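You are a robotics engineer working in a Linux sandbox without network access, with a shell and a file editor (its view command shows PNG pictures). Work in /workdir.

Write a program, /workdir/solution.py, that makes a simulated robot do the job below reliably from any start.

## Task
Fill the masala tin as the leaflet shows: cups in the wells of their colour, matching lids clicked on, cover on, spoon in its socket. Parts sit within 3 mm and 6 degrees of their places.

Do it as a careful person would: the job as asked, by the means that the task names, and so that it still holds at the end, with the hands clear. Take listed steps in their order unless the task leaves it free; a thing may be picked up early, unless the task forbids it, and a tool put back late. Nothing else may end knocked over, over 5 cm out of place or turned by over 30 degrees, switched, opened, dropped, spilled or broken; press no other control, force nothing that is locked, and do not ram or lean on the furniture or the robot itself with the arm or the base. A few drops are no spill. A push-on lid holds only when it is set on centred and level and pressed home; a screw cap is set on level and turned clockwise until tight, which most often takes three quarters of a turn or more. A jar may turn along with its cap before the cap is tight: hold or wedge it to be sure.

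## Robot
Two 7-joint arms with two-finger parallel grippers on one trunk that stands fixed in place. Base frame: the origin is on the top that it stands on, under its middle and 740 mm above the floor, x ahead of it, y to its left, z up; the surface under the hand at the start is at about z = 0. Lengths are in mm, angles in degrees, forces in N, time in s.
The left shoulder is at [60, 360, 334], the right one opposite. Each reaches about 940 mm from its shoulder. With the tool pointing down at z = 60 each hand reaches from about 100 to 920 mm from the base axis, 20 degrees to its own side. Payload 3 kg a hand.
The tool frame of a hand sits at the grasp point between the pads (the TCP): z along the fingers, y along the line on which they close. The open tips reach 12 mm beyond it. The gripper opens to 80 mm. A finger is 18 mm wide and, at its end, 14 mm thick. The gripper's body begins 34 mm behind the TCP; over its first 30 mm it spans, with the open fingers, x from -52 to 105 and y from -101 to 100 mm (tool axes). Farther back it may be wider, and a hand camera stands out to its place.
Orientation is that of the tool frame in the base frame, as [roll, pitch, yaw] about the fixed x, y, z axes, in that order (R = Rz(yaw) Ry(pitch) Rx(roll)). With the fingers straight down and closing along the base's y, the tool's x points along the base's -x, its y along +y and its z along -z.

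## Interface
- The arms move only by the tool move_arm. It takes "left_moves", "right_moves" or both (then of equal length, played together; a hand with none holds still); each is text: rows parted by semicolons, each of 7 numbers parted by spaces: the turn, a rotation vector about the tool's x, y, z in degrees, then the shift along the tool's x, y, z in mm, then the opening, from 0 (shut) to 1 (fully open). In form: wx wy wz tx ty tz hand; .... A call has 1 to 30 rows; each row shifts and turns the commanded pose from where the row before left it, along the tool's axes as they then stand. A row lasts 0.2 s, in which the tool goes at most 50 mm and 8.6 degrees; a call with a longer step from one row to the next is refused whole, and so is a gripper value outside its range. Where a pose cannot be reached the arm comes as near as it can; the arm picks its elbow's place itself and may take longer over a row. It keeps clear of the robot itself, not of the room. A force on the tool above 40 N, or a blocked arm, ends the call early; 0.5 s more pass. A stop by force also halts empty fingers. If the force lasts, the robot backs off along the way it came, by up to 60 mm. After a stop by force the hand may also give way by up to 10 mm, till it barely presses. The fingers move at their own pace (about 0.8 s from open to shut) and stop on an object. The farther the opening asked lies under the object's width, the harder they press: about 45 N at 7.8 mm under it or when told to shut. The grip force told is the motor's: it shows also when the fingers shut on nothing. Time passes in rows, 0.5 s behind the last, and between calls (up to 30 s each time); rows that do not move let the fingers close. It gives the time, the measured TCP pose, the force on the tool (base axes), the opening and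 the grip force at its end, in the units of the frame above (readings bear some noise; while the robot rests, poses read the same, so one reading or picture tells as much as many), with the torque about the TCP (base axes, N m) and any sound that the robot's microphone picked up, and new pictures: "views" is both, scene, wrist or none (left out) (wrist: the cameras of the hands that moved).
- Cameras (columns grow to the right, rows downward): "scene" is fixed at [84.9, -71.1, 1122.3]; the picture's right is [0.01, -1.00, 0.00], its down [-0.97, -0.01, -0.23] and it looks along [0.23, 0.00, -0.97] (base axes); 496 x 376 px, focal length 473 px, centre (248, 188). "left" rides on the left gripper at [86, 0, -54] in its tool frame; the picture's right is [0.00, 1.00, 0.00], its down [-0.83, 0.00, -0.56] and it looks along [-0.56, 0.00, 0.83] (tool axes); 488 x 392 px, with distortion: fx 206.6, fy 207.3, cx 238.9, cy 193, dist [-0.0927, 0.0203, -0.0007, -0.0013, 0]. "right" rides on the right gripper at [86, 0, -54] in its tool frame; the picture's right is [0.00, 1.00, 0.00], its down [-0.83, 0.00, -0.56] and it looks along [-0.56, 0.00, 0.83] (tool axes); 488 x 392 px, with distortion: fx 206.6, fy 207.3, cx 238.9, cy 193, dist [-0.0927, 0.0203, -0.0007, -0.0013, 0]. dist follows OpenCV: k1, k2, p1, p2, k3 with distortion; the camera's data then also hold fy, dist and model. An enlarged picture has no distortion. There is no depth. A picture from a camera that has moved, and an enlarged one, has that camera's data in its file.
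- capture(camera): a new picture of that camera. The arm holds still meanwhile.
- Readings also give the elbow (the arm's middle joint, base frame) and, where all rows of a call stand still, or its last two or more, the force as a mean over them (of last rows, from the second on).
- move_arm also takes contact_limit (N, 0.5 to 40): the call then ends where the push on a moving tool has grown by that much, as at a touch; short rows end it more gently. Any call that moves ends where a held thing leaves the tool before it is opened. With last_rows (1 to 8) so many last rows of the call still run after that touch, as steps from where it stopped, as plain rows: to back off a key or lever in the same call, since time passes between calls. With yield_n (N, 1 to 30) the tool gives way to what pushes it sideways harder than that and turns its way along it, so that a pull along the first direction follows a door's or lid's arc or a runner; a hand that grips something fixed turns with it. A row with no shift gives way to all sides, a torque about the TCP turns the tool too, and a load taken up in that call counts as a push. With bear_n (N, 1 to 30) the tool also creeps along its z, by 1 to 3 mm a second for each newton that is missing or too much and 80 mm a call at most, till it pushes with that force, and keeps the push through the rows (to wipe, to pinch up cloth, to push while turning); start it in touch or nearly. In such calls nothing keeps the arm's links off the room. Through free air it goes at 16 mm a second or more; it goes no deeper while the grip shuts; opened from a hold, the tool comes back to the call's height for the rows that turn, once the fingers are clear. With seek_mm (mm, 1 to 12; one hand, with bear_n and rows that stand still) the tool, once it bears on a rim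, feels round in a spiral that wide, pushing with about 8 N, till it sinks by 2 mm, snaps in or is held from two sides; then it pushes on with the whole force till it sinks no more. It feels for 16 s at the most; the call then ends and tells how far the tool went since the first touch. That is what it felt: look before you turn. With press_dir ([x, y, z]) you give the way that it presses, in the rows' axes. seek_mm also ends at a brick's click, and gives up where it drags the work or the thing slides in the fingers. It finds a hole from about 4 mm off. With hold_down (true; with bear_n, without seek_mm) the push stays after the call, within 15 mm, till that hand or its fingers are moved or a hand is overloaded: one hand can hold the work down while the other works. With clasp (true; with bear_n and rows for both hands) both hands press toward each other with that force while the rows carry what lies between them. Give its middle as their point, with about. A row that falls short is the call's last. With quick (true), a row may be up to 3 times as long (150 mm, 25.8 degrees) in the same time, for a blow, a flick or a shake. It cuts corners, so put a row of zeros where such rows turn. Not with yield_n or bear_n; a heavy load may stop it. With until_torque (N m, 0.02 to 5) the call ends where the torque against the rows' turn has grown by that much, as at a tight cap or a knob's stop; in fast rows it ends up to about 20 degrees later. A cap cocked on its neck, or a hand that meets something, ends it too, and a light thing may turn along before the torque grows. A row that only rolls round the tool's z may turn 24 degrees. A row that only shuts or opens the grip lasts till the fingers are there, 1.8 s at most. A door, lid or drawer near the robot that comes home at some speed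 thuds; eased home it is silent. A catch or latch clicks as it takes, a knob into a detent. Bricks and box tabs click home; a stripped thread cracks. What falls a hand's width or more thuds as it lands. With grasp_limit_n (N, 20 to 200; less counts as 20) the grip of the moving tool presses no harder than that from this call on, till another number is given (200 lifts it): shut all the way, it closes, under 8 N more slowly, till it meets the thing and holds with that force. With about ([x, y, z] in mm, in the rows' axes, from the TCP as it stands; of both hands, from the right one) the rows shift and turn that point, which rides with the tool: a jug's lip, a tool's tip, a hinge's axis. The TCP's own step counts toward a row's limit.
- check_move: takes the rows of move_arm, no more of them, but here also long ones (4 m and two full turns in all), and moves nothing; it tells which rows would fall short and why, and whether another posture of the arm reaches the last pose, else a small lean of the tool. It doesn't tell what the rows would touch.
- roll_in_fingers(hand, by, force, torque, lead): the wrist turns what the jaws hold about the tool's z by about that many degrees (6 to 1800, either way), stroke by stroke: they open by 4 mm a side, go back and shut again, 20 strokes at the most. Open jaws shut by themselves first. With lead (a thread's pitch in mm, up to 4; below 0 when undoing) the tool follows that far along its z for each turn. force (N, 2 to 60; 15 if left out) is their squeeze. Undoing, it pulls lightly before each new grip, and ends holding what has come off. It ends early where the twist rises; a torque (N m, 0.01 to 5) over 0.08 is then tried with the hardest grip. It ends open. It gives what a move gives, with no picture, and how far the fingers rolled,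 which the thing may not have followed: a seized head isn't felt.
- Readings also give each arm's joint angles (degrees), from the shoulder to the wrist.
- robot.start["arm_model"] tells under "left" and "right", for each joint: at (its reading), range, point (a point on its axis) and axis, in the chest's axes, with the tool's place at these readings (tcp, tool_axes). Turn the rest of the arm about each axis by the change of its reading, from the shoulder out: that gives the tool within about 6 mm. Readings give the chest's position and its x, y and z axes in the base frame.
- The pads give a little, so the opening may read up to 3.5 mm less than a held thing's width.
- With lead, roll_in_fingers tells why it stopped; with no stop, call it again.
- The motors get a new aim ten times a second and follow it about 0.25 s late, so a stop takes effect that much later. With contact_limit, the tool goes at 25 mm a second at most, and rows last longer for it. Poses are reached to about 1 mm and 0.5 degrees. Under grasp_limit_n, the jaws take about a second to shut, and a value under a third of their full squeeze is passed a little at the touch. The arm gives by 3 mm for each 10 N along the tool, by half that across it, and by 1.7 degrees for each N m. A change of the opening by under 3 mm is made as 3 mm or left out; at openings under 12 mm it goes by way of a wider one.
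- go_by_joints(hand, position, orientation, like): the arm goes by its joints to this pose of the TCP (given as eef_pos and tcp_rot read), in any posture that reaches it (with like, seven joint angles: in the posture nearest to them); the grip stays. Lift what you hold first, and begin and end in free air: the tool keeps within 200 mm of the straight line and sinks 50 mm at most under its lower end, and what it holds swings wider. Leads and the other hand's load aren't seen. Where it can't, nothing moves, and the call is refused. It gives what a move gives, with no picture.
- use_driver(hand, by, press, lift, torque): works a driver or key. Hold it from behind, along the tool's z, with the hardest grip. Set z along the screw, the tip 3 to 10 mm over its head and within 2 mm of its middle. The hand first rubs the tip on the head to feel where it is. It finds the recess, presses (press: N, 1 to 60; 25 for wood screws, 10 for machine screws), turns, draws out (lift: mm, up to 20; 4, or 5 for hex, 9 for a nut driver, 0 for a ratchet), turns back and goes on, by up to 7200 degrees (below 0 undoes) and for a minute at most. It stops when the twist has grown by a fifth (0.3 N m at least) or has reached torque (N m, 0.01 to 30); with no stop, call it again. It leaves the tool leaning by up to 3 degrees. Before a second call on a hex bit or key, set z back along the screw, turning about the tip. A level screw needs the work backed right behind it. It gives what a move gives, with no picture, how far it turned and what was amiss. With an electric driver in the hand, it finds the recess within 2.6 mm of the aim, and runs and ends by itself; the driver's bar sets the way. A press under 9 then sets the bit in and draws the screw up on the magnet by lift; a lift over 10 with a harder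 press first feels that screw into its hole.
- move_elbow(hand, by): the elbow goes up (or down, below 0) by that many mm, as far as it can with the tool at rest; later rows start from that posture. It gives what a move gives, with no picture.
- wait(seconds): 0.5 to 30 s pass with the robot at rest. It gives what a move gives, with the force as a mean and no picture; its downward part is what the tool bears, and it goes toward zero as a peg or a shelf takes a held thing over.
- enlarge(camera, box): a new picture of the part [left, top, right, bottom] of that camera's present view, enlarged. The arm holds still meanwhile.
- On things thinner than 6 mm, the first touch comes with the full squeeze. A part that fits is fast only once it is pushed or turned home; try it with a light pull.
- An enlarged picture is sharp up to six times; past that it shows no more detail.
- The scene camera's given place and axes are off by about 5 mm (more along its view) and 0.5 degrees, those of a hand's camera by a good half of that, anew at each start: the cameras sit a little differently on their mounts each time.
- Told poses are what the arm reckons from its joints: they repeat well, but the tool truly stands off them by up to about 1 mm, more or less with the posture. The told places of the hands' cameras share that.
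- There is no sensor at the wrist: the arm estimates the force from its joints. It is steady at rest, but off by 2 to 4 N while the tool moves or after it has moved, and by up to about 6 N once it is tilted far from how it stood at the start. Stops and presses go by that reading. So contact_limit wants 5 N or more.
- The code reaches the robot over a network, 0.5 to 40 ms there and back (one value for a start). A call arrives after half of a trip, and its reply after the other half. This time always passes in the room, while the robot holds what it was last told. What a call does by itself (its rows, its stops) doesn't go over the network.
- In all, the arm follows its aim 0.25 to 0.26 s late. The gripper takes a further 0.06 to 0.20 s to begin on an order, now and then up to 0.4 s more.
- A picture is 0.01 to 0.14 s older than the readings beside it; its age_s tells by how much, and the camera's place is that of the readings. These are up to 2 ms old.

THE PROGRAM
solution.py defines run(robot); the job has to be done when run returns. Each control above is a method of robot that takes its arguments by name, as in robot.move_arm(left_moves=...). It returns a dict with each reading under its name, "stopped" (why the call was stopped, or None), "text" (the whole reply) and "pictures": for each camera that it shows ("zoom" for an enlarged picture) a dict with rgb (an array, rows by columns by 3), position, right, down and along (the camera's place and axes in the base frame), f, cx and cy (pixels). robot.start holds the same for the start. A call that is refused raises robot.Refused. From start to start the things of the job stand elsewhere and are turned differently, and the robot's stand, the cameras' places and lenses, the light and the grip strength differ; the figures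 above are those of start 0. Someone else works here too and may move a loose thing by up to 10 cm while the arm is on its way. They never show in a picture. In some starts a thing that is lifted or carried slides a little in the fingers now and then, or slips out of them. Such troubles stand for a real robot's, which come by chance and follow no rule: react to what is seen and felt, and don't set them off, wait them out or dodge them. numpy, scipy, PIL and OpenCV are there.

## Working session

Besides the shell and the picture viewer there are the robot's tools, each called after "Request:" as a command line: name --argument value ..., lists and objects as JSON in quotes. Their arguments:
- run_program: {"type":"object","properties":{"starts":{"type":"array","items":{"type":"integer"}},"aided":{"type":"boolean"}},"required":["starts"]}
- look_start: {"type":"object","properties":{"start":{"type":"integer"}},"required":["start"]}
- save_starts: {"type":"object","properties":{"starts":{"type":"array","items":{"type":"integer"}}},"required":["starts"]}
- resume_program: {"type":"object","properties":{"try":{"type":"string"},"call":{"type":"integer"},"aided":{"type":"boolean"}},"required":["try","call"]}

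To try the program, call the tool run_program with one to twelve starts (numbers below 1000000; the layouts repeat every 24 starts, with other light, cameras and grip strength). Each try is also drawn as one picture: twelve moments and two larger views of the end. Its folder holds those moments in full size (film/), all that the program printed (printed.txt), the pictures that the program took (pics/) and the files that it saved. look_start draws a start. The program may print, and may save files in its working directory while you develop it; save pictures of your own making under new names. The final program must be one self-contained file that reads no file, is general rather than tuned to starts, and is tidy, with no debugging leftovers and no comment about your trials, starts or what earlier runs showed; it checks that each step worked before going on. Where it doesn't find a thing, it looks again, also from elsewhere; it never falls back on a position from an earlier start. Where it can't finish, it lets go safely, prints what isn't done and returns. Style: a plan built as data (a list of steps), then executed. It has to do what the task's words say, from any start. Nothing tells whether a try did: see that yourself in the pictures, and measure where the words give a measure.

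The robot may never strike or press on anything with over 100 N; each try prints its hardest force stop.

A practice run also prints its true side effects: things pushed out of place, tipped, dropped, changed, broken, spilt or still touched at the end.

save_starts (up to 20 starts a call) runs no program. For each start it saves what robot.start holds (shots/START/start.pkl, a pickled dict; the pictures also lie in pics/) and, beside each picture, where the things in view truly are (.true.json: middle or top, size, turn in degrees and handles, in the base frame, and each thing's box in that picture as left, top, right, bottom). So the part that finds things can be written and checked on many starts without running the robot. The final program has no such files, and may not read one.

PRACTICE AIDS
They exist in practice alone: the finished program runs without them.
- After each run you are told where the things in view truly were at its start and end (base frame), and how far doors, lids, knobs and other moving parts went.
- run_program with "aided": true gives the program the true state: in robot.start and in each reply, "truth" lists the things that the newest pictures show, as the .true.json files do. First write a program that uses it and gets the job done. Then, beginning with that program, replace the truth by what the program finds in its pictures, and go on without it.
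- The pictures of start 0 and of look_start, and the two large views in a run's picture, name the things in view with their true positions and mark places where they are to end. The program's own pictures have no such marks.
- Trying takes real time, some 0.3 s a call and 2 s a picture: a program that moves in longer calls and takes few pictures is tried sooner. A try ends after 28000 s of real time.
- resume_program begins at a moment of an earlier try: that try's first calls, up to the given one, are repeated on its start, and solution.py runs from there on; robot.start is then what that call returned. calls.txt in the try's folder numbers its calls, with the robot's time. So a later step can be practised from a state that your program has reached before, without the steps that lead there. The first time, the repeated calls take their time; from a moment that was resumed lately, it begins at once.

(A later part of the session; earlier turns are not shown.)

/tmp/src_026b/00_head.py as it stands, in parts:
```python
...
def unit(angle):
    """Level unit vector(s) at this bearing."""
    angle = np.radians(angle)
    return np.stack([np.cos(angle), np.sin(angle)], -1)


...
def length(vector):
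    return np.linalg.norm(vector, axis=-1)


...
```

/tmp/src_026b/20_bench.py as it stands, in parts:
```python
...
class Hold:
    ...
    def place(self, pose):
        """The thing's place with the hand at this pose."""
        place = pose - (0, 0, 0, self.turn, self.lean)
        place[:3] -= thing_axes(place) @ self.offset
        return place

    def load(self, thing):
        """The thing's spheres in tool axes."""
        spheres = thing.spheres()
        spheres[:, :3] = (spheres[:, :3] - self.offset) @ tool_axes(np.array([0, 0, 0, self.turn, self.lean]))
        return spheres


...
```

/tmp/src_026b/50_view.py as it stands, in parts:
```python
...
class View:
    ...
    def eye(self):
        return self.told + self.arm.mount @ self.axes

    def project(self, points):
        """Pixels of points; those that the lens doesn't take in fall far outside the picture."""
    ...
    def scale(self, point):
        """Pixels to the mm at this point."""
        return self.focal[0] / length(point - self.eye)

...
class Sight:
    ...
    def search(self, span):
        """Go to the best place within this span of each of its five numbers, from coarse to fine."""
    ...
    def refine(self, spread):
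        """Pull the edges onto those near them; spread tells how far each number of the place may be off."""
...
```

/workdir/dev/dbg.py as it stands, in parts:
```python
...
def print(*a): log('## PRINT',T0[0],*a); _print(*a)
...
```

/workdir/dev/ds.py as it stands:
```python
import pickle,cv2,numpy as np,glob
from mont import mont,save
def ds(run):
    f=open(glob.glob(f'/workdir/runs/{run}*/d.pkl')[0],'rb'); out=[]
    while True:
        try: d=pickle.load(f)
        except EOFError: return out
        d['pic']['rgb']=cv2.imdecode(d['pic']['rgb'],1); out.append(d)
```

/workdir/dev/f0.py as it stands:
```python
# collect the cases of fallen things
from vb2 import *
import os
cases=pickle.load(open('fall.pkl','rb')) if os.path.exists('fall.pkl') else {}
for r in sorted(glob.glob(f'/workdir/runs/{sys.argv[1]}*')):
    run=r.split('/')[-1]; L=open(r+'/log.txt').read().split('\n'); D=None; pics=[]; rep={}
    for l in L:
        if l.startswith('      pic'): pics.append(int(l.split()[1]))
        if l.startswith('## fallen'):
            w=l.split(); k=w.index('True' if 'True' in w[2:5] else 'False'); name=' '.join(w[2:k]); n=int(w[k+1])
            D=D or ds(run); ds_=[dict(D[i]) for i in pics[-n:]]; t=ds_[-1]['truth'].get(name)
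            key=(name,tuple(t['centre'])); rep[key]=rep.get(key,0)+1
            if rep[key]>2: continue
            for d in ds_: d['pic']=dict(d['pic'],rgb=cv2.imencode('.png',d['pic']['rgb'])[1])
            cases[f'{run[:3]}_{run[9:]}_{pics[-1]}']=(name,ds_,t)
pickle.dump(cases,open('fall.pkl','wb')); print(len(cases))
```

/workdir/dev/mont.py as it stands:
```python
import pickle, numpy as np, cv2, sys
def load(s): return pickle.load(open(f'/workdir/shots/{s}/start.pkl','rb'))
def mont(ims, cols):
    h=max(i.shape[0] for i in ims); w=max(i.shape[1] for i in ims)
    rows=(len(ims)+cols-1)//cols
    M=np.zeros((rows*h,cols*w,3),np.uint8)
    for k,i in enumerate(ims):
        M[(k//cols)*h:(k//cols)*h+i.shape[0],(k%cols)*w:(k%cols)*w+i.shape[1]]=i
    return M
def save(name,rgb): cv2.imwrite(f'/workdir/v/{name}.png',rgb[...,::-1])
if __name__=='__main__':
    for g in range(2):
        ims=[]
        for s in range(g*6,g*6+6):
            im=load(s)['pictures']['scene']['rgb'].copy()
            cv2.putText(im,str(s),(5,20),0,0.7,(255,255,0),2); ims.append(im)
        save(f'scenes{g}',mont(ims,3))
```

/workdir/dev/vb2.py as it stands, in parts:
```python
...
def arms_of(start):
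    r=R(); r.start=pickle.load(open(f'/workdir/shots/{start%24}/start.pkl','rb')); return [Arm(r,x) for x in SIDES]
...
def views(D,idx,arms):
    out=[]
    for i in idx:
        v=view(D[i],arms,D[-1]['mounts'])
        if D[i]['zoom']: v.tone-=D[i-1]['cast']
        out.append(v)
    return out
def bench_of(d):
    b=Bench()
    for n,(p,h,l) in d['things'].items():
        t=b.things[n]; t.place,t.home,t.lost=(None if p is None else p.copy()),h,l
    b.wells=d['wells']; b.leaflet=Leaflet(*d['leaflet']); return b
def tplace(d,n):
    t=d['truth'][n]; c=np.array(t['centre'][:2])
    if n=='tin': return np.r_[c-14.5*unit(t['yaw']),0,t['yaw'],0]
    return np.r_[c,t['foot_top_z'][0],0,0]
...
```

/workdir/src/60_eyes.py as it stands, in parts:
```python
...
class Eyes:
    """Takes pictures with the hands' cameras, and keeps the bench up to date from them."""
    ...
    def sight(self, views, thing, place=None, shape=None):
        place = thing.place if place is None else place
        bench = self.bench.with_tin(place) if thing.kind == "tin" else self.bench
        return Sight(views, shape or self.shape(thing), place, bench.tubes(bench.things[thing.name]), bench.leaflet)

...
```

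Request:
run_program --starts '[27,28,34,36,38,40]' --aided true

```text
start 27: the program ran to its end; ended at 327 s after 164 calls; force stops 0; side effects: none; picture: runs/027_start27/film.png
truly, at the start (base frame, mm): masala tin base middle [350.0, 95.0, 18.0], turned -90.0 degrees; masala cup middle [623.0, 402.0, 21.0], turned -160.0 degrees; turmeric cup middle [436.0, 506.0, 21.0], turned -39.0 degrees; chilli cup middle [293.0, 424.0, 21.0], turned -97.0 degrees; fennel cup middle [298.0, 350.0, 21.0], turned -95.0 degrees; mustard cup middle [198.0, 453.0, 21.0], turned 89.0 degrees; cumin cup middle [509.0, 301.0, 21.0], turned 45.0 degrees; coriander cup middle [539.0, 406.0, 21.0], turned -65.0 degrees; masala tin cover middle [475.0, -179.0, 43.0], turned 5.0 degrees; spice spoon middle [510.0, 118.0, 6.0], turned -156.0 degrees; masala lid middle [119.0, 106.0, 12.0], turned 167.0 degrees; turmeric lid middle [398.0, 334.0, 12.0], turned -29.0 degrees; chilli lid middle [169.0, 255.0, 12.0], turned -132.0 degrees; fennel lid middle [197.0, -236.0, 12.0], turned 151.0 degrees; mustard lid middle [351.0, 496.0, 12.0], turned 83.0 degrees; cumin lid middle [221.0, -134.0, 12.0], turned 65.0 degrees
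truly, at the end (base frame, mm): masala tin base middle [333.0, 8.0, 18.0], turned -89.0 degrees; masala cup middle [199.0, -25.0, 21.0], turned 123.0 degrees; turmeric cup middle [436.0, 506.0, 21.0], turned -39.0 degrees; chilli cup middle [293.0, 424.0, 21.0], turned -97.0 degrees; fennel cup middle [298.0, 350.0, 21.0], turned -95.0 degrees; mustard cup middle [198.0, 453.0, 21.0], turned 89.0 degrees; cumin cup middle [509.0, 301.0, 21.0], turned 45.0 degrees; coriander cup middle [539.0, 406.0, 21.0], turned -65.0 degrees; masala tin cover middle [475.0, -179.0, 43.0], turned 5.0 degrees; spice spoon middle [530.0, 26.0, 6.0], turned -162.0 degrees; masala lid middle [119.0, 106.0, 12.0], turned 167.0 degrees; turmeric lid middle [398.0, 334.0, 12.0], turned -29.0 degrees; chilli lid middle [169.0, 255.0, 12.0], turned -132.0 degrees; fennel lid middle [197.0, -236.0, 12.0], turned 151.0 degrees; mustard lid middle [351.0, 496.0, 12.0], turned 83.0 degrees; cumin lid middle [221.0, -134.0, 12.0], turned 65.0 degrees
masala cup into its well: the masala cup slipped
masala cup into its well: the hand met something over the masala cup
masala cup into its well: the hand met something over the masala cup
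masala cup into its well: the tin isn't where it was
Not done: masala cup into its well; fennel cup into its well; chilli cup into its well; turmeric cup into its well; coriander cup into its well; cumin cup into its well; mustard cup into its well; fennel lid onto its cup; chilli lid onto its cup; turmeric lid onto its cup; masala lid onto its cup; coriander lid onto its cup; cumin lid onto its cup; mustard lid onto its cup; cover onto the tin; spoon into its socket; hands clear

start 28: the program ran to its end; ended at 581 s after 322 calls; force stops 0; side effects: none; picture: runs/027_start28/film.png
truly, at the start (base frame, mm): masala tin base middle [350.0, -204.0, 18.0], turned -90.0 degrees; masala cup middle [437.0, 122.0, 21.0], turned 1.0 degrees; turmeric cup middle [498.0, 42.0, 21.0], turned 102.0 degrees; chilli cup middle [605.0, 217.0, 21.0], turned -16.0 degrees; fennel cup middle [127.0, -2.0, 21.0], turned 116.0 degrees; mustard cup middle [259.0, 7.0, 21.0], turned -3.0 degrees; cumin cup middle [400.0, 25.0, 21.0], turned 146.0 degrees; coriander cup middle [225.0, 149.0, 21.0], turned 11.0 degrees; masala tin cover middle [443.0, -527.0, 43.0], turned 89.0 degrees; spice spoon middle [517.0, -196.0, 6.0], turned -166.0 degrees; masala lid middle [202.0, -443.0, 12.0], turned -77.0 degrees; turmeric lid middle [485.0, 227.0, 12.0], turned 40.0 degrees; chilli lid middle [328.0, 263.0, 12.0], turned 86.0 degrees; fennel lid middle [202.0, -595.0, 12.0], turned -35.0 degrees; mustard lid middle [525.0, -63.0, 12.0], turned -160.0 degrees; cumin lid middle [127.0, -228.0, 12.0], turned -38.0 degrees
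truly, at the end (base frame, mm): masala tin base middle [350.0, -204.0, 18.0], turned -90.0 degrees; masala cup middle [349.0, -190.0, 25.0], turned 1.0 degrees; turmeric cup middle [418.0, -190.0, 25.0], turned 12.0 degrees; chilli cup middle [385.0, -250.0, 25.0], turned 0.0 degrees; fennel cup middle [316.0, -251.0, 25.0], turned -176.0 degrees; mustard cup middle [281.0, -198.0, 33.0], turned -67.0 degrees; cumin cup middle [316.0, -130.0, 25.0], turned 16.0 degrees; coriander cup middle [384.0, -131.0, 25.0], turned -121.0 degrees; masala tin cover middle [443.0, -527.0, 43.0], turned 89.0 degrees; spice spoon middle [327.0, 107.0, 6.0], turned -117.0 degrees; masala lid middle [202.0, -443.0, 12.0], turned -77.0 degrees; turmeric lid middle [485.0, 227.0, 12.0], turned 40.0 degrees; chilli lid middle [328.0, 263.0, 12.0], turned 86.0 degrees; fennel lid middle [202.0, -595.0, 12.0], turned -35.0 degrees; mustard lid middle [525.0, -63.0, 12.0], turned -160.0 degrees; cumin lid middle [127.0, -228.0, 12.0], turned -38.0 degrees
fennel cup into its well: the fennel cup slipped
coriander cup into its well: the coriander cup slipped
cumin cup into its well: the cumin cup slipped
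mustard cup into its well: the mustard cup slipped
mustard cup into its well: no way to take the mustard cup
mustard cup into its well: no way to take the mustard cup
mustard cup into its well: no way to take the mustard cup
Not done: mustard cup into its well; fennel lid onto its cup; chilli lid onto its cup; turmeric lid onto its cup; masala lid onto its cup; coriander lid onto its cup; cumin lid onto its cup; mustard lid onto its cup; cover onto the tin; spoon into its socket; hands clear

start 34: the program ran to its end; ended at 1328 s after 754 calls; force stops 0; side effects: none; picture: runs/027_start34/film.png
truly, at the start (base frame, mm): masala tin base middle [367.0, -202.0, 18.0], turned -91.0 degrees; masala cup middle [459.0, 0.0, 21.0], turned 149.0 degrees; turmeric cup middle [174.0, -149.0, 21.0], turned -90.0 degrees; chilli cup middle [301.0, -12.0, 21.0], turned 154.0 degrees; fennel cup middle [135.0, 81.0, 21.0], turned 10.0 degrees; mustard cup middle [450.0, 109.0, 21.0], turned -158.0 degrees; cumin cup middle [338.0, 78.0, 21.0], turned -62.0 degrees; coriander cup middle [249.0, 130.0, 21.0], turned 19.0 degrees; masala tin cover middle [465.0, -556.0, 43.0], turned -94.0 degrees; spice spoon middle [526.0, -131.0, 6.0], turned -145.0 degrees; masala lid middle [152.0, -534.0, 12.0], turned 94.0 degrees; turmeric lid middle [437.0, 230.0, 12.0], turned -114.0 degrees; chilli lid middle [122.0, -248.0, 12.0], turned 173.0 degrees; fennel lid middle [219.0, -637.0, 12.0], turned -51.0 degrees; mustard lid middle [225.0, 218.0, 12.0], turned 159.0 degrees; cumin lid middle [417.0, -387.0, 12.0], turned 4.0 degrees
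truly, at the end (base frame, mm): masala tin base middle [367.0, -203.0, 18.0], turned -91.0 degrees; masala cup middle [368.0, -187.0, 25.0], turned 145.0 degrees; turmeric cup middle [436.0, -190.0, 25.0], turned -69.0 degrees; chilli cup middle [400.0, -250.0, 25.0], turned -178.0 degrees; fennel cup middle [331.0, -246.0, 25.0], turned -125.0 degrees; mustard cup middle [297.0, -187.0, 25.0], turned -83.0 degrees; cumin cup middle [333.0, -127.0, 25.0], turned 29.0 degrees; coriander cup middle [402.0, -129.0, 25.0], turned -20.0 degrees; masala tin cover middle [465.0, -556.0, 43.0], turned -94.0 degrees; spice spoon middle [568.0, 203.0, 6.0], turned -117.0 degrees; masala lid middle [368.0, -187.0, 52.0], turned 55.0 degrees; turmeric lid middle [436.0, -190.0, 52.0], turned -100.0 degrees; chilli lid middle [400.0, -250.0, 52.0], turned 166.0 degrees; fennel lid middle [331.0, -246.0, 52.0], turned 52.0 degrees; mustard lid middle [225.0, 218.0, 12.0], turned 159.0 degrees; cumin lid middle [417.0, -387.0, 12.0], turned 4.0 degrees
masala cup into its well: the masala cup slipped
fennel cup into its well: the fennel cup slipped
turmeric cup into its well: the turmeric cup slipped
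coriander cup into its well: the coriander cup slipped
cumin cup into its well: the cumin cup slipped
chilli lid onto its cup: the chilli lid slipped
turmeric lid onto its cup: the turmeric lid slipped
masala lid onto its cup: the masala lid slipped
coriander lid onto its cup: the coriander lid slipped
coriander lid onto its cup: the hand met something over the coriander lid
coriander lid onto its cup: the coriander lid wasn't between the fingers
coriander lid onto its cup: the coriander lid wasn't between the fingers
Not done: coriander lid onto its cup; cumin lid onto its cup; mustard lid onto its cup; cover onto the tin; spoon into its socket; hands clear

start 36: the program ran to its end; ended at 686 s after 365 calls; force stops 0; side effects: none; picture: runs/027_start36/film.png
truly, at the start (base frame, mm): masala tin base middle [352.0, 41.0, 18.0], turned -90.0 degrees; masala cup middle [242.0, 456.0, 21.0], turned -26.0 degrees; turmeric cup middle [489.0, 250.0, 21.0], turned -69.0 degrees; chilli cup middle [390.0, 512.0, 21.0], turned -123.0 degrees; fennel cup middle [522.0, 165.0, 21.0], turned -159.0 degrees; mustard cup middle [524.0, 454.0, 21.0], turned -17.0 degrees; cumin cup middle [242.0, 336.0, 21.0], turned -134.0 degrees; coriander cup middle [490.0, 357.0, 21.0], turned 69.0 degrees; masala tin cover middle [496.0, -304.0, 43.0], turned 15.0 degrees; spice spoon middle [535.0, 40.0, 6.0], turned 177.0 degrees; masala lid middle [247.0, -198.0, 12.0], turned 57.0 degrees; turmeric lid middle [251.0, 220.0, 12.0], turned 24.0 degrees; chilli lid middle [148.0, -67.0, 12.0], turned -33.0 degrees; fennel lid middle [142.0, -251.0, 12.0], turned -84.0 degrees; mustard lid middle [356.0, 313.0, 12.0], turned -121.0 degrees; cumin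 lid middle [163.0, -164.0, 12.0], turned 113.0 degrees
truly, at the end (base frame, mm): masala tin base middle [352.0, 40.0, 18.0], turned -89.0 degrees; masala cup middle [352.0, 54.0, 25.0], turned -25.0 degrees; turmeric cup middle [421.0, 55.0, 25.0], turned 6.0 degrees; chilli cup middle [387.0, -4.0, 25.0], turned -155.0 degrees; fennel cup middle [318.0, -7.0, 25.0], turned -64.0 degrees; mustard cup middle [524.0, 454.0, 21.0], turned -17.0 degrees; cumin cup middle [318.0, 115.0, 32.0], turned -74.0 degrees; coriander cup middle [387.0, 114.0, 25.0], turned 0.0 degrees; masala tin cover middle [496.0, -304.0, 43.0], turned 15.0 degrees; spice spoon middle [523.0, 22.0, 6.0], turned 153.0 degrees; masala lid middle [247.0, -198.0, 12.0], turned 57.0 degrees; turmeric lid middle [251.0, 220.0, 12.0], turned 24.0 degrees; chilli lid middle [148.0, -67.0, 12.0], turned -33.0 degrees; fennel lid middle [142.0, -251.0, 12.0], turned -84.0 degrees; mustard lid middle [356.0, 313.0, 12.0], turned -121.0 degrees; cumin lid middle [163.0, -164.0, 12.0], turned 113.0 degrees
fennel cup into its well: the fennel cup slipped
fennel cup into its well: the fennel cup slipped
chilli cup into its well: the chilli cup slipped
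coriander cup into its well: the coriander cup slipped
cumin cup into its well: the cumin cup slipped
cumin cup into its well: no way to take the cumin cup
cumin cup into its well: no way to take the cumin cup
cumin cup into its well: no way to take the cumin cup
Not done: cumin cup into its well; mustard cup into its well; fennel lid onto its cup; chilli lid onto its cup; turmeric lid onto its cup; masala lid onto its cup; coriander lid onto its cup; cumin lid onto its cup; mustard lid onto its cup; cover onto the tin; spoon into its socket; hands clear

start 38: the program ran to its end; ended at 857 s after 460 calls; force stops 0; side effects: none; picture: runs/027_start38/film.png
truly, at the start (base frame, mm): masala tin base middle [350.0, 195.0, 18.0], turned -90.0 degrees; masala cup middle [358.0, 402.0, 21.0], turned 70.0 degrees; turmeric cup middle [575.0, 435.0, 21.0], turned -106.0 degrees; chilli cup middle [494.0, 451.0, 21.0], turned 54.0 degrees; fennel cup middle [260.0, 407.0, 21.0], turned 66.0 degrees; mustard cup middle [414.0, 474.0, 21.0], turned 178.0 degrees; cumin cup middle [171.0, 162.0, 21.0], turned 44.0 degrees; coriander cup middle [521.0, 342.0, 21.0], turned -117.0 degrees; masala tin cover middle [416.0, -112.0, 43.0], turned 117.0 degrees; spice spoon middle [521.0, 176.0, 6.0], turned -162.0 degrees; masala lid middle [176.0, 74.0, 12.0], turned 160.0 degrees; turmeric lid middle [177.0, 277.0, 12.0], turned -145.0 degrees; chilli lid middle [243.0, 651.0, 12.0], turned -138.0 degrees; fennel lid middle [120.0, -200.0, 12.0], turned 134.0 degrees; mustard lid middle [380.0, 581.0, 12.0], turned 86.0 degrees; cumin lid middle [151.0, -90.0, 12.0], turned -100.0 degrees
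truly, at the end (base frame, mm): masala tin base middle [350.0, 195.0, 18.0], turned -90.0 degrees; masala cup middle [350.0, 210.0, 25.0], turned 55.0 degrees; turmeric cup middle [419.0, 211.0, 25.0], turned 30.0 degrees; chilli cup middle [384.0, 151.0, 25.0], turned -33.0 degrees; fennel cup middle [316.0, 150.0, 25.0], turned 180.0 degrees; mustard cup middle [281.0, 210.0, 32.0], turned -173.0 degrees; cumin cup middle [316.0, 269.0, 25.0], turned 91.0 degrees; coriander cup middle [384.0, 269.0, 25.0], turned 153.0 degrees; masala tin cover middle [416.0, -112.0, 43.0], turned 117.0 degrees; spice spoon middle [493.0, 93.0, 6.0], turned 153.0 degrees; masala lid middle [176.0, 74.0, 12.0], turned 160.0 degrees; turmeric lid middle [177.0, 277.0, 12.0], turned -145.0 degrees; chilli lid middle [243.0, 651.0, 12.0], turned -138.0 degrees; fennel lid middle [120.0, -200.0, 12.0], turned 134.0 degrees; mustard lid middle [380.0, 581.0, 12.0], turned 86.0 degrees; cumin lid middle [151.0, -90.0, 12.0], turned -100.0 degrees
masala cup into its well: the masala cup slipped
masala cup into its well: the masala cup slipped
fennel cup into its well: the fennel cup slipped
chilli cup into its well: the chilli cup slipped
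turmeric cup into its well: the turmeric cup slipped
coriander cup into its well: the coriander cup slipped
cumin cup into its well: the cumin cup slipped
mustard cup into its well: the mustard cup slipped
mustard cup into its well: no way to take the mustard cup
mustard cup into its well: no way to take the mustard cup
mustard cup into its well: no way to take the mustard cup
Not done: mustard cup into its well; fennel lid onto its cup; chilli lid onto its cup; turmeric lid onto its cup; masala lid onto its cup; coriander lid onto its cup; cumin lid onto its cup; mustard lid onto its cup; cover onto the tin; spoon into its socket; hands clear

start 40: the program ran to its end; ended at 990 s after 558 calls; force stops 0; side effects: none; picture: runs/027_start40/film.png
truly, at the start (base frame, mm): masala tin base middle [359.0, -147.0, 18.0], turned -89.0 degrees; masala cup middle [487.0, 113.0, 21.0], turned -20.0 degrees; turmeric cup middle [208.0, 60.0, 21.0], turned 151.0 degrees; chilli cup middle [614.0, 217.0, 21.0], turned -72.0 degrees; fennel cup middle [469.0, 225.0, 21.0], turned -170.0 degrees; mustard cup middle [551.0, 9.0, 21.0], turned 88.0 degrees; cumin cup middle [387.0, 64.0, 21.0], turned 152.0 degrees; coriander cup middle [376.0, 164.0, 21.0], turned 82.0 degrees; masala tin cover middle [525.0, -482.0, 43.0], turned 63.0 degrees; spice spoon middle [535.0, -151.0, 6.0], turned -155.0 degrees; masala lid middle [226.0, -374.0, 12.0], turned -92.0 degrees; turmeric lid middle [234.0, 364.0, 12.0], turned -81.0 degrees; chilli lid middle [59.0, 151.0, 12.0], turned -30.0 degrees; fennel lid middle [118.0, -244.0, 12.0], turned -68.0 degrees; mustard lid middle [254.0, 192.0, 12.0], turned 22.0 degrees; cumin lid middle [149.0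, -74.0, 12.0], turned 179.0 degrees
truly, at the end (base frame, mm): masala tin base middle [358.0, -147.0, 18.0], turned -89.0 degrees; masala cup middle [358.0, -132.0, 25.0], turned -19.0 degrees; turmeric cup middle [427.0, -132.0, 25.0], turned -131.0 degrees; chilli cup middle [393.0, -191.0, 25.0], turned -55.0 degrees; fennel cup middle [325.0, -192.0, 25.0], turned 105.0 degrees; mustard cup middle [289.0, -133.0, 25.0], turned -131.0 degrees; cumin cup middle [321.0, -73.0, 25.0], turned -148.0 degrees; coriander cup middle [390.0, -72.0, 25.0], turned -32.0 degrees; masala tin cover middle [525.0, -482.0, 43.0], turned 63.0 degrees; spice spoon middle [298.0, 86.0, 6.0], turned -27.0 degrees; masala lid middle [226.0, -374.0, 12.0], turned -92.0 degrees; turmeric lid middle [517.0, 99.0, 13.0], turned 136.0 degrees; chilli lid middle [393.0, -191.0, 52.0], turned -44.0 degrees; fennel lid middle [325.0, -192.0, 52.0], turned -53.0 degrees; mustard lid middle [254.0, 192.0, 12.0], turned 22.0 degrees; cumin lid middle [149.0, -74.0, 12.0], turned 179.0 degrees
fennel cup into its well: the fennel cup slipped
coriander cup into its well: the coriander cup isn't where it was
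coriander cup into its well: the coriander cup slipped
cumin cup into its well: the cumin cup slipped
mustard cup into its well: the mustard cup slipped
turmeric lid onto its cup: the turmeric lid slipped
turmeric lid onto its cup: the turmeric lid wasn't between the fingers
turmeric lid onto its cup: the turmeric lid wasn't between the fingers
turmeric lid onto its cup: the hand met something over the turmeric lid
Not done: turmeric lid onto its cup; masala lid onto its cup; coriander lid onto its cup; cumin lid onto its cup; mustard lid onto its cup; cover onto the tin; spoon into its socket; hands clear
```

```bash
cd /workdir; for s in 27 28 34 36 38 40; do echo "== $s"; grep -e '^##' -e '^#  take' runs/027_start$s/log.txt | tail -n 11 | cut -c1-220; done
```

```text
== 27
#  take masala cup right [370.2,95.2,26.0,-86.9,70.0] lean 75 turn 0 h 93.06 merit 53.52 to [295.1,-59.1,35.4,135.0,45.0]
## PRINT 171.90 masala cup into its well: the hand met something over the masala cup
## fallen masala cup True 4 22s [369.7,95.1,26.4,-86.4,70.6] true ([371.0, 76.0, 34.0], [-6.0, 73.0], 70, True)
#  take masala cup left [369.7,95.1,26.4,-86.4,70.6] lean 90 turn 0 h 93.56 merit 48.10 to [192.8,-24.0,35.4,-0.0,60.0]
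#  take masala cup right [201.1,-24.3,0.0,0.3,0.0] lean 0.00 turn 0.00 h 105.35 merit 49.99 to [350.0,109.7,36.0,104.9,0.0]
## PRINT 252.10 masala cup into its well: the hand met something over the masala cup
## fallen masala cup True 4 18s [197.9,-23.0,0.0,0.0,0.0] true ([198.0, -23.0, 21.0], [0.0, 42.0], 0, True)
#  take masala cup right [197.9,-23.0,0.0,0.0,0.0] lean 0.00 turn 0.00 h 165.00 merit 50.00 to [350.0,109.7,36.0,164.9,0.0]
##  confirm tin False 0.01 0.00 by [5.4,-7.9,0.0,-0.9] err [17.2 87.2  0. ] tilt 0
## PRINT 312.20 masala cup into its well: the tin isn't where it was
## PRINT 327.20 Not done: masala cup into its well; fennel cup into its well; chilli cup into its well; turmeric cup into its well; coriander cup into its well; cumin cup into its well; mustard cup into its well; fennel 
== 28
## fallen cumin cup True 4 19s [366.8,57.1,23.6,-81.7,90.5] true ([369.0, 37.0, 25.0], [-9.0, 59.0], 90, True)
#  take cumin cup left [366.8,57.1,23.6,-81.7,90.5] lean 75 turn 0 h 98.32 merit 51.83 to [475.1,119.1,35.4,225.0,45.0]
#  take cumin cup left [469.5,113.6,0.0,224.9,0.0] lean 0.00 turn 0.00 h 284.86 merit 49.14 to [315.1,-131.2,36.0,314.9,0.0]
#  take mustard cup left [257.5,5.6,0.0,0.0,0.0] lean 0.00 turn 0.00 h 255.00 merit 38.77 to [280.9,-191.6,36.0,179.9,0.0]
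## DROP mustard cup [273.1,-125.9,98.0,924.9,0.0] d 66.19
## PRINT 534.60 mustard cup into its well: the mustard cup slipped
## fallen mustard cup True 4 20s [292.7,-182.1,26.2,-126.1,72.8] true ([281.0, -198.0, 33.0], [-5.0, 72.0], 71, True)
## PRINT 554.00 mustard cup into its well: no way to take the mustard cup
## PRINT 554.00 mustard cup into its well: no way to take the mustard cup
## PRINT 554.00 mustard cup into its well: no way to take the mustard cup
## PRINT 581.20 Not done: mustard cup into its well; fennel lid onto its cup; chilli lid onto its cup; turmeric lid onto its cup; masala lid onto its cup; coriander lid onto its cup; cumin lid onto its cup; mustard lid o
== 34
## PRINT 1152.00 coriander lid onto its cup: the coriander lid slipped
## fallen coriander lid False 4 10s [323.8,-125.1,0.0,0.0,0.0] true None
#  take coriander lid right [96.7,-43.4,0.0,0.0,0.0] lean 15 turn 0 h 15.00 merit 43.68 to [203.0,-58.0,24.8,0.0,15.0]
## PRINT 1215.90 coriander lid onto its cup: the hand met something over the coriander lid
## fallen coriander lid True 4 8s [94.2,-47.9,9.8,-70.5,35.5] true None
#  take coriander lid left [94.2,-47.9,9.8,-70.5,35.5] lean 0.00 turn 0.00 h 124.51 merit 20.59 to [404.6,-129.0,64.0,118.5,0.0]
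## PRINT 1265.10 coriander lid onto its cup: the coriander lid wasn't between the fingers
## fallen coriander lid True 4 8s [93.0,-30.6,9.7,-30.6,34.5] true None
#  take coriander lid right [93.0,-30.6,9.7,-30.6,34.5] lean 0.00 turn 0.00 h 164.36 merit 30.27 to [404.6,-129.0,64.0,163.5,0.0]
## PRINT 1321.80 coriander lid onto its cup: the coriander lid wasn't between the fingers
## PRINT 1328.20 Not done: coriander lid onto its cup; cumin lid onto its cup; mustard lid onto its cup; cover onto the tin; spoon into its socket; hands clear
== 36
## fallen coriander cup True 4 16s [443.7,240.3,-0.0,0.0,0.0] true ([444.0, 239.0, 21.0], [0.0, 42.0], 0, True)
#  take coriander cup left [443.7,240.3,-0.0,0.0,0.0] lean 0.00 turn 0.00 h 300.00 merit 48.78 to [385.7,115.0,36.0,255.6,0.0]
#  take cumin cup right [242.5,336.8,0.0,0.0,0.0] lean 30 turn 0 h 315.00 merit 38.52 to [474.2,325.8,33.5,315.0,30.0]
#  take cumin cup left [469.7,329.3,0.0,314.7,0.0] lean 0.00 turn 0.00 h 314.70 merit 45.51 to [316.0,114.2,36.0,315.9,0.0]
## DROP cumin cup [367.2,185.9,98.0,1755.5,0.0] d 88.11
## PRINT 639.20 cumin cup into its well: the cumin cup slipped
## fallen cumin cup True 4 18s [318.0,124.3,10.2,-96.9,21.1] true ([318.0, 115.0, 32.0], [0.0, 65.0], 24, True)
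## PRINT 656.60 cumin cup into its well: no way to take the cumin cup
## PRINT 656.60 cumin cup into its well: no way to take the cumin cup
## PRINT 656.60 cumin cup into its well: no way to take the cumin cup
## PRINT 686.20 Not done: cumin cup into its well; mustard cup into its well; fennel lid onto its cup; chilli lid onto its cup; turmeric lid onto its cup; masala lid onto its cup; coriander lid onto its cup; cumin lid on
== 38
## fallen cumin cup True 4 18s [289.7,248.3,13.6,0.0,0.0] true ([291.0, 249.0, 35.0], [14.0, 56.0], 0, True)
#  take cumin cup right [289.7,248.3,13.6,0.0,0.0] lean 0.00 turn 0.00 h 135.00 merit 49.88 to [314.5,269.9,36.0,134.5,0.0]
#  take mustard cup left [413.0,474.3,0.0,0.0,0.0] lean 0 turn 0 h 330.00 merit 49.15 to [590.0,-200.0,32.0,135.0,0.0]
#  take mustard cup right [592.0,-200.3,0.0,134.9,0.0] lean 0.00 turn 0.00 h 389.90 merit 36.74 to [280.1,210.3,36.0,359.7,0.0]
## DROP mustard cup [332.1,141.8,98.0,364.7,0.0] d 85.94
## PRINT 818.00 mustard cup into its well: the mustard cup slipped
## fallen mustard cup True 4 17s [289.7,191.5,34.5,118.3,99.1] true ([281.0, 210.0, 32.0], [-4.0, 68.0], 101, True)
## PRINT 830.20 mustard cup into its well: no way to take the mustard cup
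## PRINT 830.20 mustard cup into its well: no way to take the mustard cup
## PRINT 830.20 mustard cup into its well: no way to take the mustard cup
## PRINT 856.90 Not done: mustard cup into its well; fennel lid onto its cup; chilli lid onto its cup; turmeric lid onto its cup; masala lid onto its cup; coriander lid onto its cup; cumin lid onto its cup; mustard lid o
== 40
## fallen turmeric lid True 4 11s [512.6,76.8,9.5,-123.8,35.4] true ([511.0, 73.0, 13.0], [-13.0, 40.0], 144, True)
## fallen turmeric lid True 4 9s [513.1,74.2,10.3,-125.5,35.1] true ([511.0, 73.0, 13.0], [-13.0, 40.0], 144, True)
#  take turmeric lid left [513.1,74.2,10.3,-125.5,35.1] lean 0.00 turn 0.00 h -125.48 merit 39.83 to [426.5,-131.4,64.0,-118.8,0.0]
## PRINT 899.70 turmeric lid onto its cup: the turmeric lid wasn't between the fingers
## fallen turmeric lid True 4 10s [515.9,82.3,10.4,-125.6,35.1] true ([514.0, 81.0, 13.0], [-14.0, 40.0], 143, True)
#  take turmeric lid right [515.9,82.3,10.4,-125.6,35.1] lean 0.00 turn 0.00 h 219.42 merit 39.83 to [426.5,-131.4,64.0,226.2,0.0]
## PRINT 943.80 turmeric lid onto its cup: the turmeric lid wasn't between the fingers
## fallen turmeric lid True 4 10s [519.2,99.5,10.3,-155.7,35.1] true ([517.0, 99.0, 13.0], [-17.0, 43.0], 143, True)
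#  take turmeric lid left [519.2,99.5,10.3,-155.7,35.1] lean 0.00 turn 0.00 h -155.67 merit 39.83 to [426.5,-131.4,64.0,-148.8,0.0]
## PRINT 984.30 turmeric lid onto its cup: the hand met something over the turmeric lid
## PRINT 989.80 Not done: turmeric lid onto its cup; masala lid onto its cup; coriander lid onto its cup; cumin lid onto its cup; mustard lid onto its cup; cover onto the tin; spoon into its socket; hands clear
```

```bash
cd /workdir; grep -n -A60 '## DROP' runs/027_start27/log.txt | grep -v 'pic ' | grep -v go_b | cut -c1-230 | head -60; grep -n -B6 'PRINT 252' runs/027_start27/log.txt | cut -c1-230; cd dev; cat > t1.py <<'EOF'
from vb2 import *
D=ds('027_start27'); last=None
for d in D:
    t=d['truth'].get('tin')
    if t and t['centre']!=last: print(d['n'],d['t'],t['centre']); last=t['centre']
EOF
./py t1.py; sed -n '/def mont/,$p' vb2.py ds.py
```

```text
84:## DROP masala cup [377.5,139.2,98.0,314.9,0.0] d 40.33
85-## PRINT 121.00 masala cup into its well: the masala cup slipped
86-      l move 122.10 [348.9,111.1,150.6,314.6,0.1] F [-0.9,1.8,0.8] w 0.00  
87-      l move 123.70 [348.9,111.1,150.4,314.6,0.1] F [-0.7,1.7,0.9] w 79.90  
96-## fallen masala cup True 4 19s [370.2,95.2,26.0,-86.9,70.0] true ([371.0, 76.0, 34.0], [-6.0, 73.0], 70, True)
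97-#  take masala cup right [370.2,95.2,26.0,-86.9,70.0] lean 75 turn 0 h 93.06 merit 53.52 to [295.1,-59.1,35.4,135.0,45.0]
99-      r move 161.20 [340.3,-500.1,600.2,335.0,-0.2] F [0.8,1.0,-0.3] w 59.00  
104-    confirm masala cup True 0.86 0.36 by [0.9,-0.6,0.0,0.0] err [ 0.  18.6 32. ] tilt 70
105-      r move 167.50 [372.1,82.1,114.5,452.8,4.9] F [0.6,1.2,0.0] w 59.00  
106-      r move 169.90 [372.9,77.5,69.1,452.8,4.9] F [0.3,0.8,0.1] w 59.00 {'contact_limit': 8.0} 
108-    confirm masala cup True 0.76 0.34 by [0.6,3.5,0.0,0.0] err [ 0.6 22.1 32. ] tilt 70
109-      r move 171.90 [373.5,78.5,42.5,452.8,4.9] F [-0.2,0.8,2.5] w 59.00 {'contact_limit': 8.0} ["stopped in row 1 (right hand): the force on the tool changed by as much as was asked; the commanded pose now lies on the row's l
110-## PRINT 171.90 masala cup into its well: the hand met something over the masala cup
111-      r move 173.20 [372.4,81.4,113.8,452.8,4.9] F [1.9,1.4,0.4] w 59.00  
122-## fallen masala cup True 4 22s [369.7,95.1,26.4,-86.4,70.6] true ([371.0, 76.0, 34.0], [-6.0, 73.0], 70, True)
123-#  take masala cup left [369.7,95.1,26.4,-86.4,70.6] lean 90 turn 0 h 93.56 merit 48.10 to [192.8,-24.0,35.4,-0.0,60.0]
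124-      l move 217.10 [371.4,118.0,169.8,989.9,0.0] F [0.7,-0.5,2.5] w 58.70  
128-    confirm masala cup True 0.88 0.31 by [0.3,0.8,0.0,0.0] err [-1.  19.9 32.4] tilt 70
129-      l move 221.80 [369.5,100.3,111.4,813.6,19.4] F [-0.6,1.0,1.6] w 58.70  
130-      l move 224.10 [370.4,85.3,67.5,813.6,19.3] F [-1.3,0.8,1.5] w 58.70 {'contact_limit': 8.0} 
132-    confirm masala cup True 0.86 0.41 by [-0.2,0.2,0.0,0.0] err [-1.2 20.1 32.4] tilt 70
133-      l move 226.00 [370.8,76.0,38.6,813.5,19.3] F [0.1,1.2,1.1] w 58.70 {'contact_limit': 8.0} 
134-      l move 227.40 [370.7,76.0,38.6,813.5,19.2] F [0.1,0.9,1.2] w 47.70  
135-      l move 228.30 [370.5,76.3,78.8,813.5,19.3] F [-0.7,2.6,-0.6] w 47.70  
136-      l move 232.40 [192.7,-23.9,88.2,720.3,59.6] F [0.6,2.8,0.2] w 47.70  
137-      l move 234.70 [192.9,-24.0,47.1,720.2,59.6] F [1.7,2.0,0.6] w 47.70 {'contact_limit': 8.0} 
138-      l move 236.40 [193.6,-24.3,36.7,720.3,59.5] F [1.6,2.5,0.6] w 47.70 {'contact_limit': 6} ["stopped in row 6 (left hand): the force on the tool changed by as much as was asked; the commanded pose now lies on the row's lin
139-      l move 237.30 [193.2,-23.8,36.8,720.0,59.5] F [2.8,1.8,1.5] w 56.80  
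140-      l move 238.70 [191.9,-24.4,104.3,720.0,59.6] F [2.8,1.3,0.5] w 56.80  
141-#  take masala cup right [201.1,-24.3,0.0,0.3,0.0] lean 0.00 turn 0.00 h 105.35 merit 49.99 to [350.0,109.7,36.0,104.9,0.0]
148-    confirm masala cup True 0.81 0.19 by [-1.8,1.1,0.0,0.0] err [ 1.3 -0.2  0. ] tilt 0
149-      r move 247.90 [198.9,-22.4,107.8,465.4,-0.0] F [0.6,1.3,0.8] w 59.00  
150-      r move 250.30 [199.0,-23.0,62.4,465.4,-0.0] F [1.3,0.9,0.5] w 59.00 {'contact_limit': 8.0} 
151-      pic 36
152-    confirm masala cup True 0.79 0.23 by [-0.2,-0.1,0.0,0.0] err [ 1.1 -0.3  0. ] tilt 0
153-      r move 252.10 [199.5,-23.1,42.1,465.4,0.0] F [1.2,-0.1,0.4] w 59.00 {'contact_limit': 8.0} ["stopped in row 1 (right hand): the force on the tool changed by as much as was asked; the commanded pose now lies on the row's 
154:## PRINT 252.10 masala cup into its well: the hand met something over the masala cup
0 7.5 [350.0, 95.0, 18.0]
16 88.7 [333.0, 8.0, 18.0]
```

```bash
cd /workdir/dev; cat ds.py; ls ../runs | tr '\n' ' '; cat > t2.py <<'EOF'
# how well do the tin and the cover show in the views taken anyway?
from vb2 import *
rows=[]
for run in sys.argv[2:]:
    D=ds(run); arms=arms_of(int(run.split('start')[1]))
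    for i,d in enumerate(D):
        if not d['zoom'] or d['held'] or not d['wells']: continue
        V=views(D,[i-1,i],arms); b=bench_of(d); E=Eyes(arms,b)
        for n in ('tin','cover'):
            t=b.things[n]
            if t.place is None or t.home or t.lost or n not in d['truth']: continue
            s=E.sight(V,t)
            if s.share<0.12: continue
            turn=4*(n=='tin'); pts=sum(len(p[1]) for p in s.parts)
            s=s.search((8,8,0,turn,0)).refine((5,5,0,turn,0))
            off=E.sight(V,t,t.place+np.r_[60*unit(i*77.),0,0,0]); so=off.search((8,8,0,turn,0)).refine((5,5,0,turn,0)).score if off.share>.12 else -1
            rows.append((run,i,n,s.share,pts,s.score,length(t.place[:2]-tplace(d,n)[:2]),length((s.place-tplace(d,n))[:2]),length(t.place[:2]-V[0].eye[:2]),off.share,so))
pickle.dump(rows,open(sys.argv[1],'wb'))
EOF
(./py t2.py /tmp/a.pkl 025_start26 025_start32 025_start34 027_start34 & ./py t2.py /tmp/b.pkl 025_start33 025_start35 025_start27 027_start40; wait)
cat > /tmp/s.py <<'EOF'
import pickle,numpy as np
R=pickle.load(open('/tmp/a.pkl','rb'))+pickle.load(open('/tmp/b.pkl','rb'))
for n in ('tin','cover'):
  for lo,hi in ((.12,.25),(.25,.4),(.4,.6),(.6,.8),(.8,1.01)):
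    r=[x for x in R if x[2]==n and lo<=x[3]<hi and x[6]<6]; o=[x[10] for x in R if x[2]==n and lo<=x[9]<hi and x[6]<6]
    if r: print(n,lo,len(r),'score',np.percentile([x[5] for x in r],[0,5,50]).round(2),'err',np.percentile([x[7] for x in r],[50,100]).round(1),'dist',np.percentile([x[8] for x in r],[0,50,100]).round(),'off',o and np.percentile(o,[50,95,100]).round(2))
print([ (x[0],x[1],x[2],round(x[3],2),round(x[5],2),round(x[6])) for x in R if x[6]>=6])
EOF
./py /tmp/s.py
```

```text
import pickle,cv2,numpy as np,glob
from mont import mont,save
def ds(run):
    f=open(glob.glob(f'/workdir/runs/{run}*/d.pkl')[0],'rb'); out=[]
    while True:
        try: d=pickle.load(f)
        except EOFError: return out
        d['pic']['rgb']=cv2.imdecode(d['pic']['rgb'],1); out.append(d)
002_start1 004_start19 004_start21 005_start20 006_start13 007_start13 008_start13 009_start16 010_start18 011_start0 012_start18 013_start18 013_start22 014_start18 014_start20 014_start22 014_start5 015_start20 015_start5 016_start20 016_start5 017_start20 017_start7 018_start20 018_start7 019_start5 019_start7 020_start24 020_start25 020_start26 020_start27 020_start28 020_start30 020_start31 020_start32 021_start32 022_start25 023_start25 024_start25 025_start26 025_start27 025_start28 025_start31 025_start32 025_start33 025_start34 025_start35 026_start27 026_start28 026_start31 026_start32 026_start34 026_start36 026_start37 026_start38 027_start27 027_start28 027_start34 027_start36 027_start38 027_start40 tin 0.12 30 score [0.34 0.4  0.63] err [ 2.4 12.5] dist [ 77. 318. 570.] off [0.19 0.38 0.41]
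tin 0.25 40 score [0.37 0.41 0.57] err [ 2.  10.8] dist [ 99. 288. 593.] off [0.14 0.28 0.38]
tin 0.4 26 score [0.47 0.49 0.62] err [1.7 8.9] dist [ 59. 306. 438.] off [0.15 0.24 0.26]
tin 0.6 12 score [0.52 0.56 0.71] err [1.3 3.1] dist [ 47. 217. 315.] off [0.13 0.28 0.28]
tin 0.8 2 score [0.61 0.61 0.66] err [1.9 2.3] dist [225. 309. 393.] off [0.21 0.26 0.27]
cover 0.12 9 score [0.41 0.46 0.61] err [ 2.5 14.6] dist [228. 352. 614.] off [0.23 0.24 0.24]
cover 0.25 4 score [0.41 0.42 0.6 ] err [ 6.2 14.5] dist [187. 383. 490.] off [0.2  0.33 0.35]
cover 0.4 3 score [0.24 0.26 0.42] err [3.2 5.8] dist [390. 495. 587.] off [0.08 0.22 0.25]
cover 0.6 5 score [0.71 0.72 0.78] err [1.  1.4] dist [254. 261. 268.] off [0.1  0.17 0.19]
cover 0.8 6 score [0.82 0.84 0.91] err [1.  2.3] dist [85. 87. 91.] off [0.07 0.12 0.14]
[]
```

```bash
cd /workdir/dev; ls; ./py f0.py 027 2>&1 | tail -3; cat > t3.py <<'EOF'
from vb2 import *
D=ds('027_start40'); ims=[]
idx=[i for i,d in enumerate(D) if d['tag'].startswith('turmeric lid') and 'turmeric lid' in d['seen'] and d['truth']['turmeric lid']['tilt']>100]
print(idx,[D[i]['zoom'] for i in idx]); arms=arms_of(40)
for i in idx[:12]:
    v=views(D,[i],arms)[0]; c=np.array(D[i]['truth']['turmeric lid']['centre']); u=v.project(c); r=36*v.scale(c)
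    M=np.array([[120/r,0,120-u[0]*120/r],[0,120/r,120-u[1]*120/r]])
    ims.append(cv2.warpAffine(np.clip(255*(v.colour/255)**.7,0,255).astype('u1'),M,(240,240),flags=cv2.INTER_CUBIC))
save(mont(ims,4))
print(D[idx[0]]['truth']['turmeric lid'])
EOF
cat mont.py; ./py t3.py
```

```text
aid.py
c1.py
c2.py
c3.py
c4.py
c5.py
c6.py
c7.py
d1.py
d2.py
d3.py
d4.py
d5.py
d6.py
d7.py
d8.py
dbg.py
drop.py
ds.py
e1.py
e2.py
e3.py
e4.py
e5.py
e6.py
e7.py
e8.py
ed.py
f0.py
f1.py
fall.pkl
g1.pkl
g1.py
g2.py
g3.py
k1.py
lay.py
lg.sh
m2.py
m3.py
mk.sh
mont.py
mp.py
p1.py
p2.py
p3.py
p4.py
p5.py
p6.py
p7.py
py
q1.py
q2.py
q3.py
q4.py
q5.py
q6.py
q7.py
t1.py
t2.py
vb.py
vb2.py
vlib.py
x1.py
x2.py
x3.py
xlib.py
    key=(name,tuple(t['centre'])); rep[key]=rep.get(key,0)+1
                    ~^^^^^^^^^^
TypeError: 'NoneType' object is not subscriptable
import pickle, numpy as np, cv2, sys
def load(s): return pickle.load(open(f'/workdir/shots/{s}/start.pkl','rb'))
def mont(ims, cols):
    h=max(i.shape[0] for i in ims); w=max(i.shape[1] for i in ims)
    rows=(len(ims)+cols-1)//cols
    M=np.zeros((rows*h,cols*w,3),np.uint8)
    for k,i in enumerate(ims):
        M[(k//cols)*h:(k//cols)*h+i.shape[0],(k%cols)*w:(k%cols)*w+i.shape[1]]=i
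    return M
def save(name,rgb): cv2.imwrite(f'/workdir/v/{name}.png',rgb[...,::-1])
if __name__=='__main__':
    for g in range(2):
        ims=[]
        for s in range(g*6,g*6+6):
            im=load(s)['pictures']['scene']['rgb'].copy()
            cv2.putText(im,str(s),(5,20),0,0.7,(255,255,0),2); ims.append(im)
        save(f'scenes{g}',mont(ims,3))
[129, 130, 131, 132, 133, 134, 135, 136, 137, 138, 139, 140, 141, 142, 143, 144, 145, 146, 147, 148, 149, 150, 151, 152, 153] [False, False, False, False, False, False, False, False, False, True, False, False, False, False, False, False, True, False, False, False, False, False, False, True, False]Traceback (most recent call last):
  File "/workdir/dev/t3.py", line 9, in <module>
    save(mont(ims,4))
    ~~~~^^^^^^^^^^^^^
TypeError: save() missing 1 required positional argument: 'rgb'
```

```bash
cd /workdir/dev; sed -i "s/save(mont/save('a',mont/" t3.py; ./py t3.py | tail -1; sed -i "s/^            key=(name/            if t is None: continue\n            key=(name/" f0.py; ./py f0.py 027
```

```text
{'name': 'turmeric lid', 'centre': [511.0, 73.0, 13.0], 'size': [50.0, 50.0, 24.0], 'yaw': 152.0, 'tilt': 144, 'foot_top_z': [-13.0, 40.0]}
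99
```

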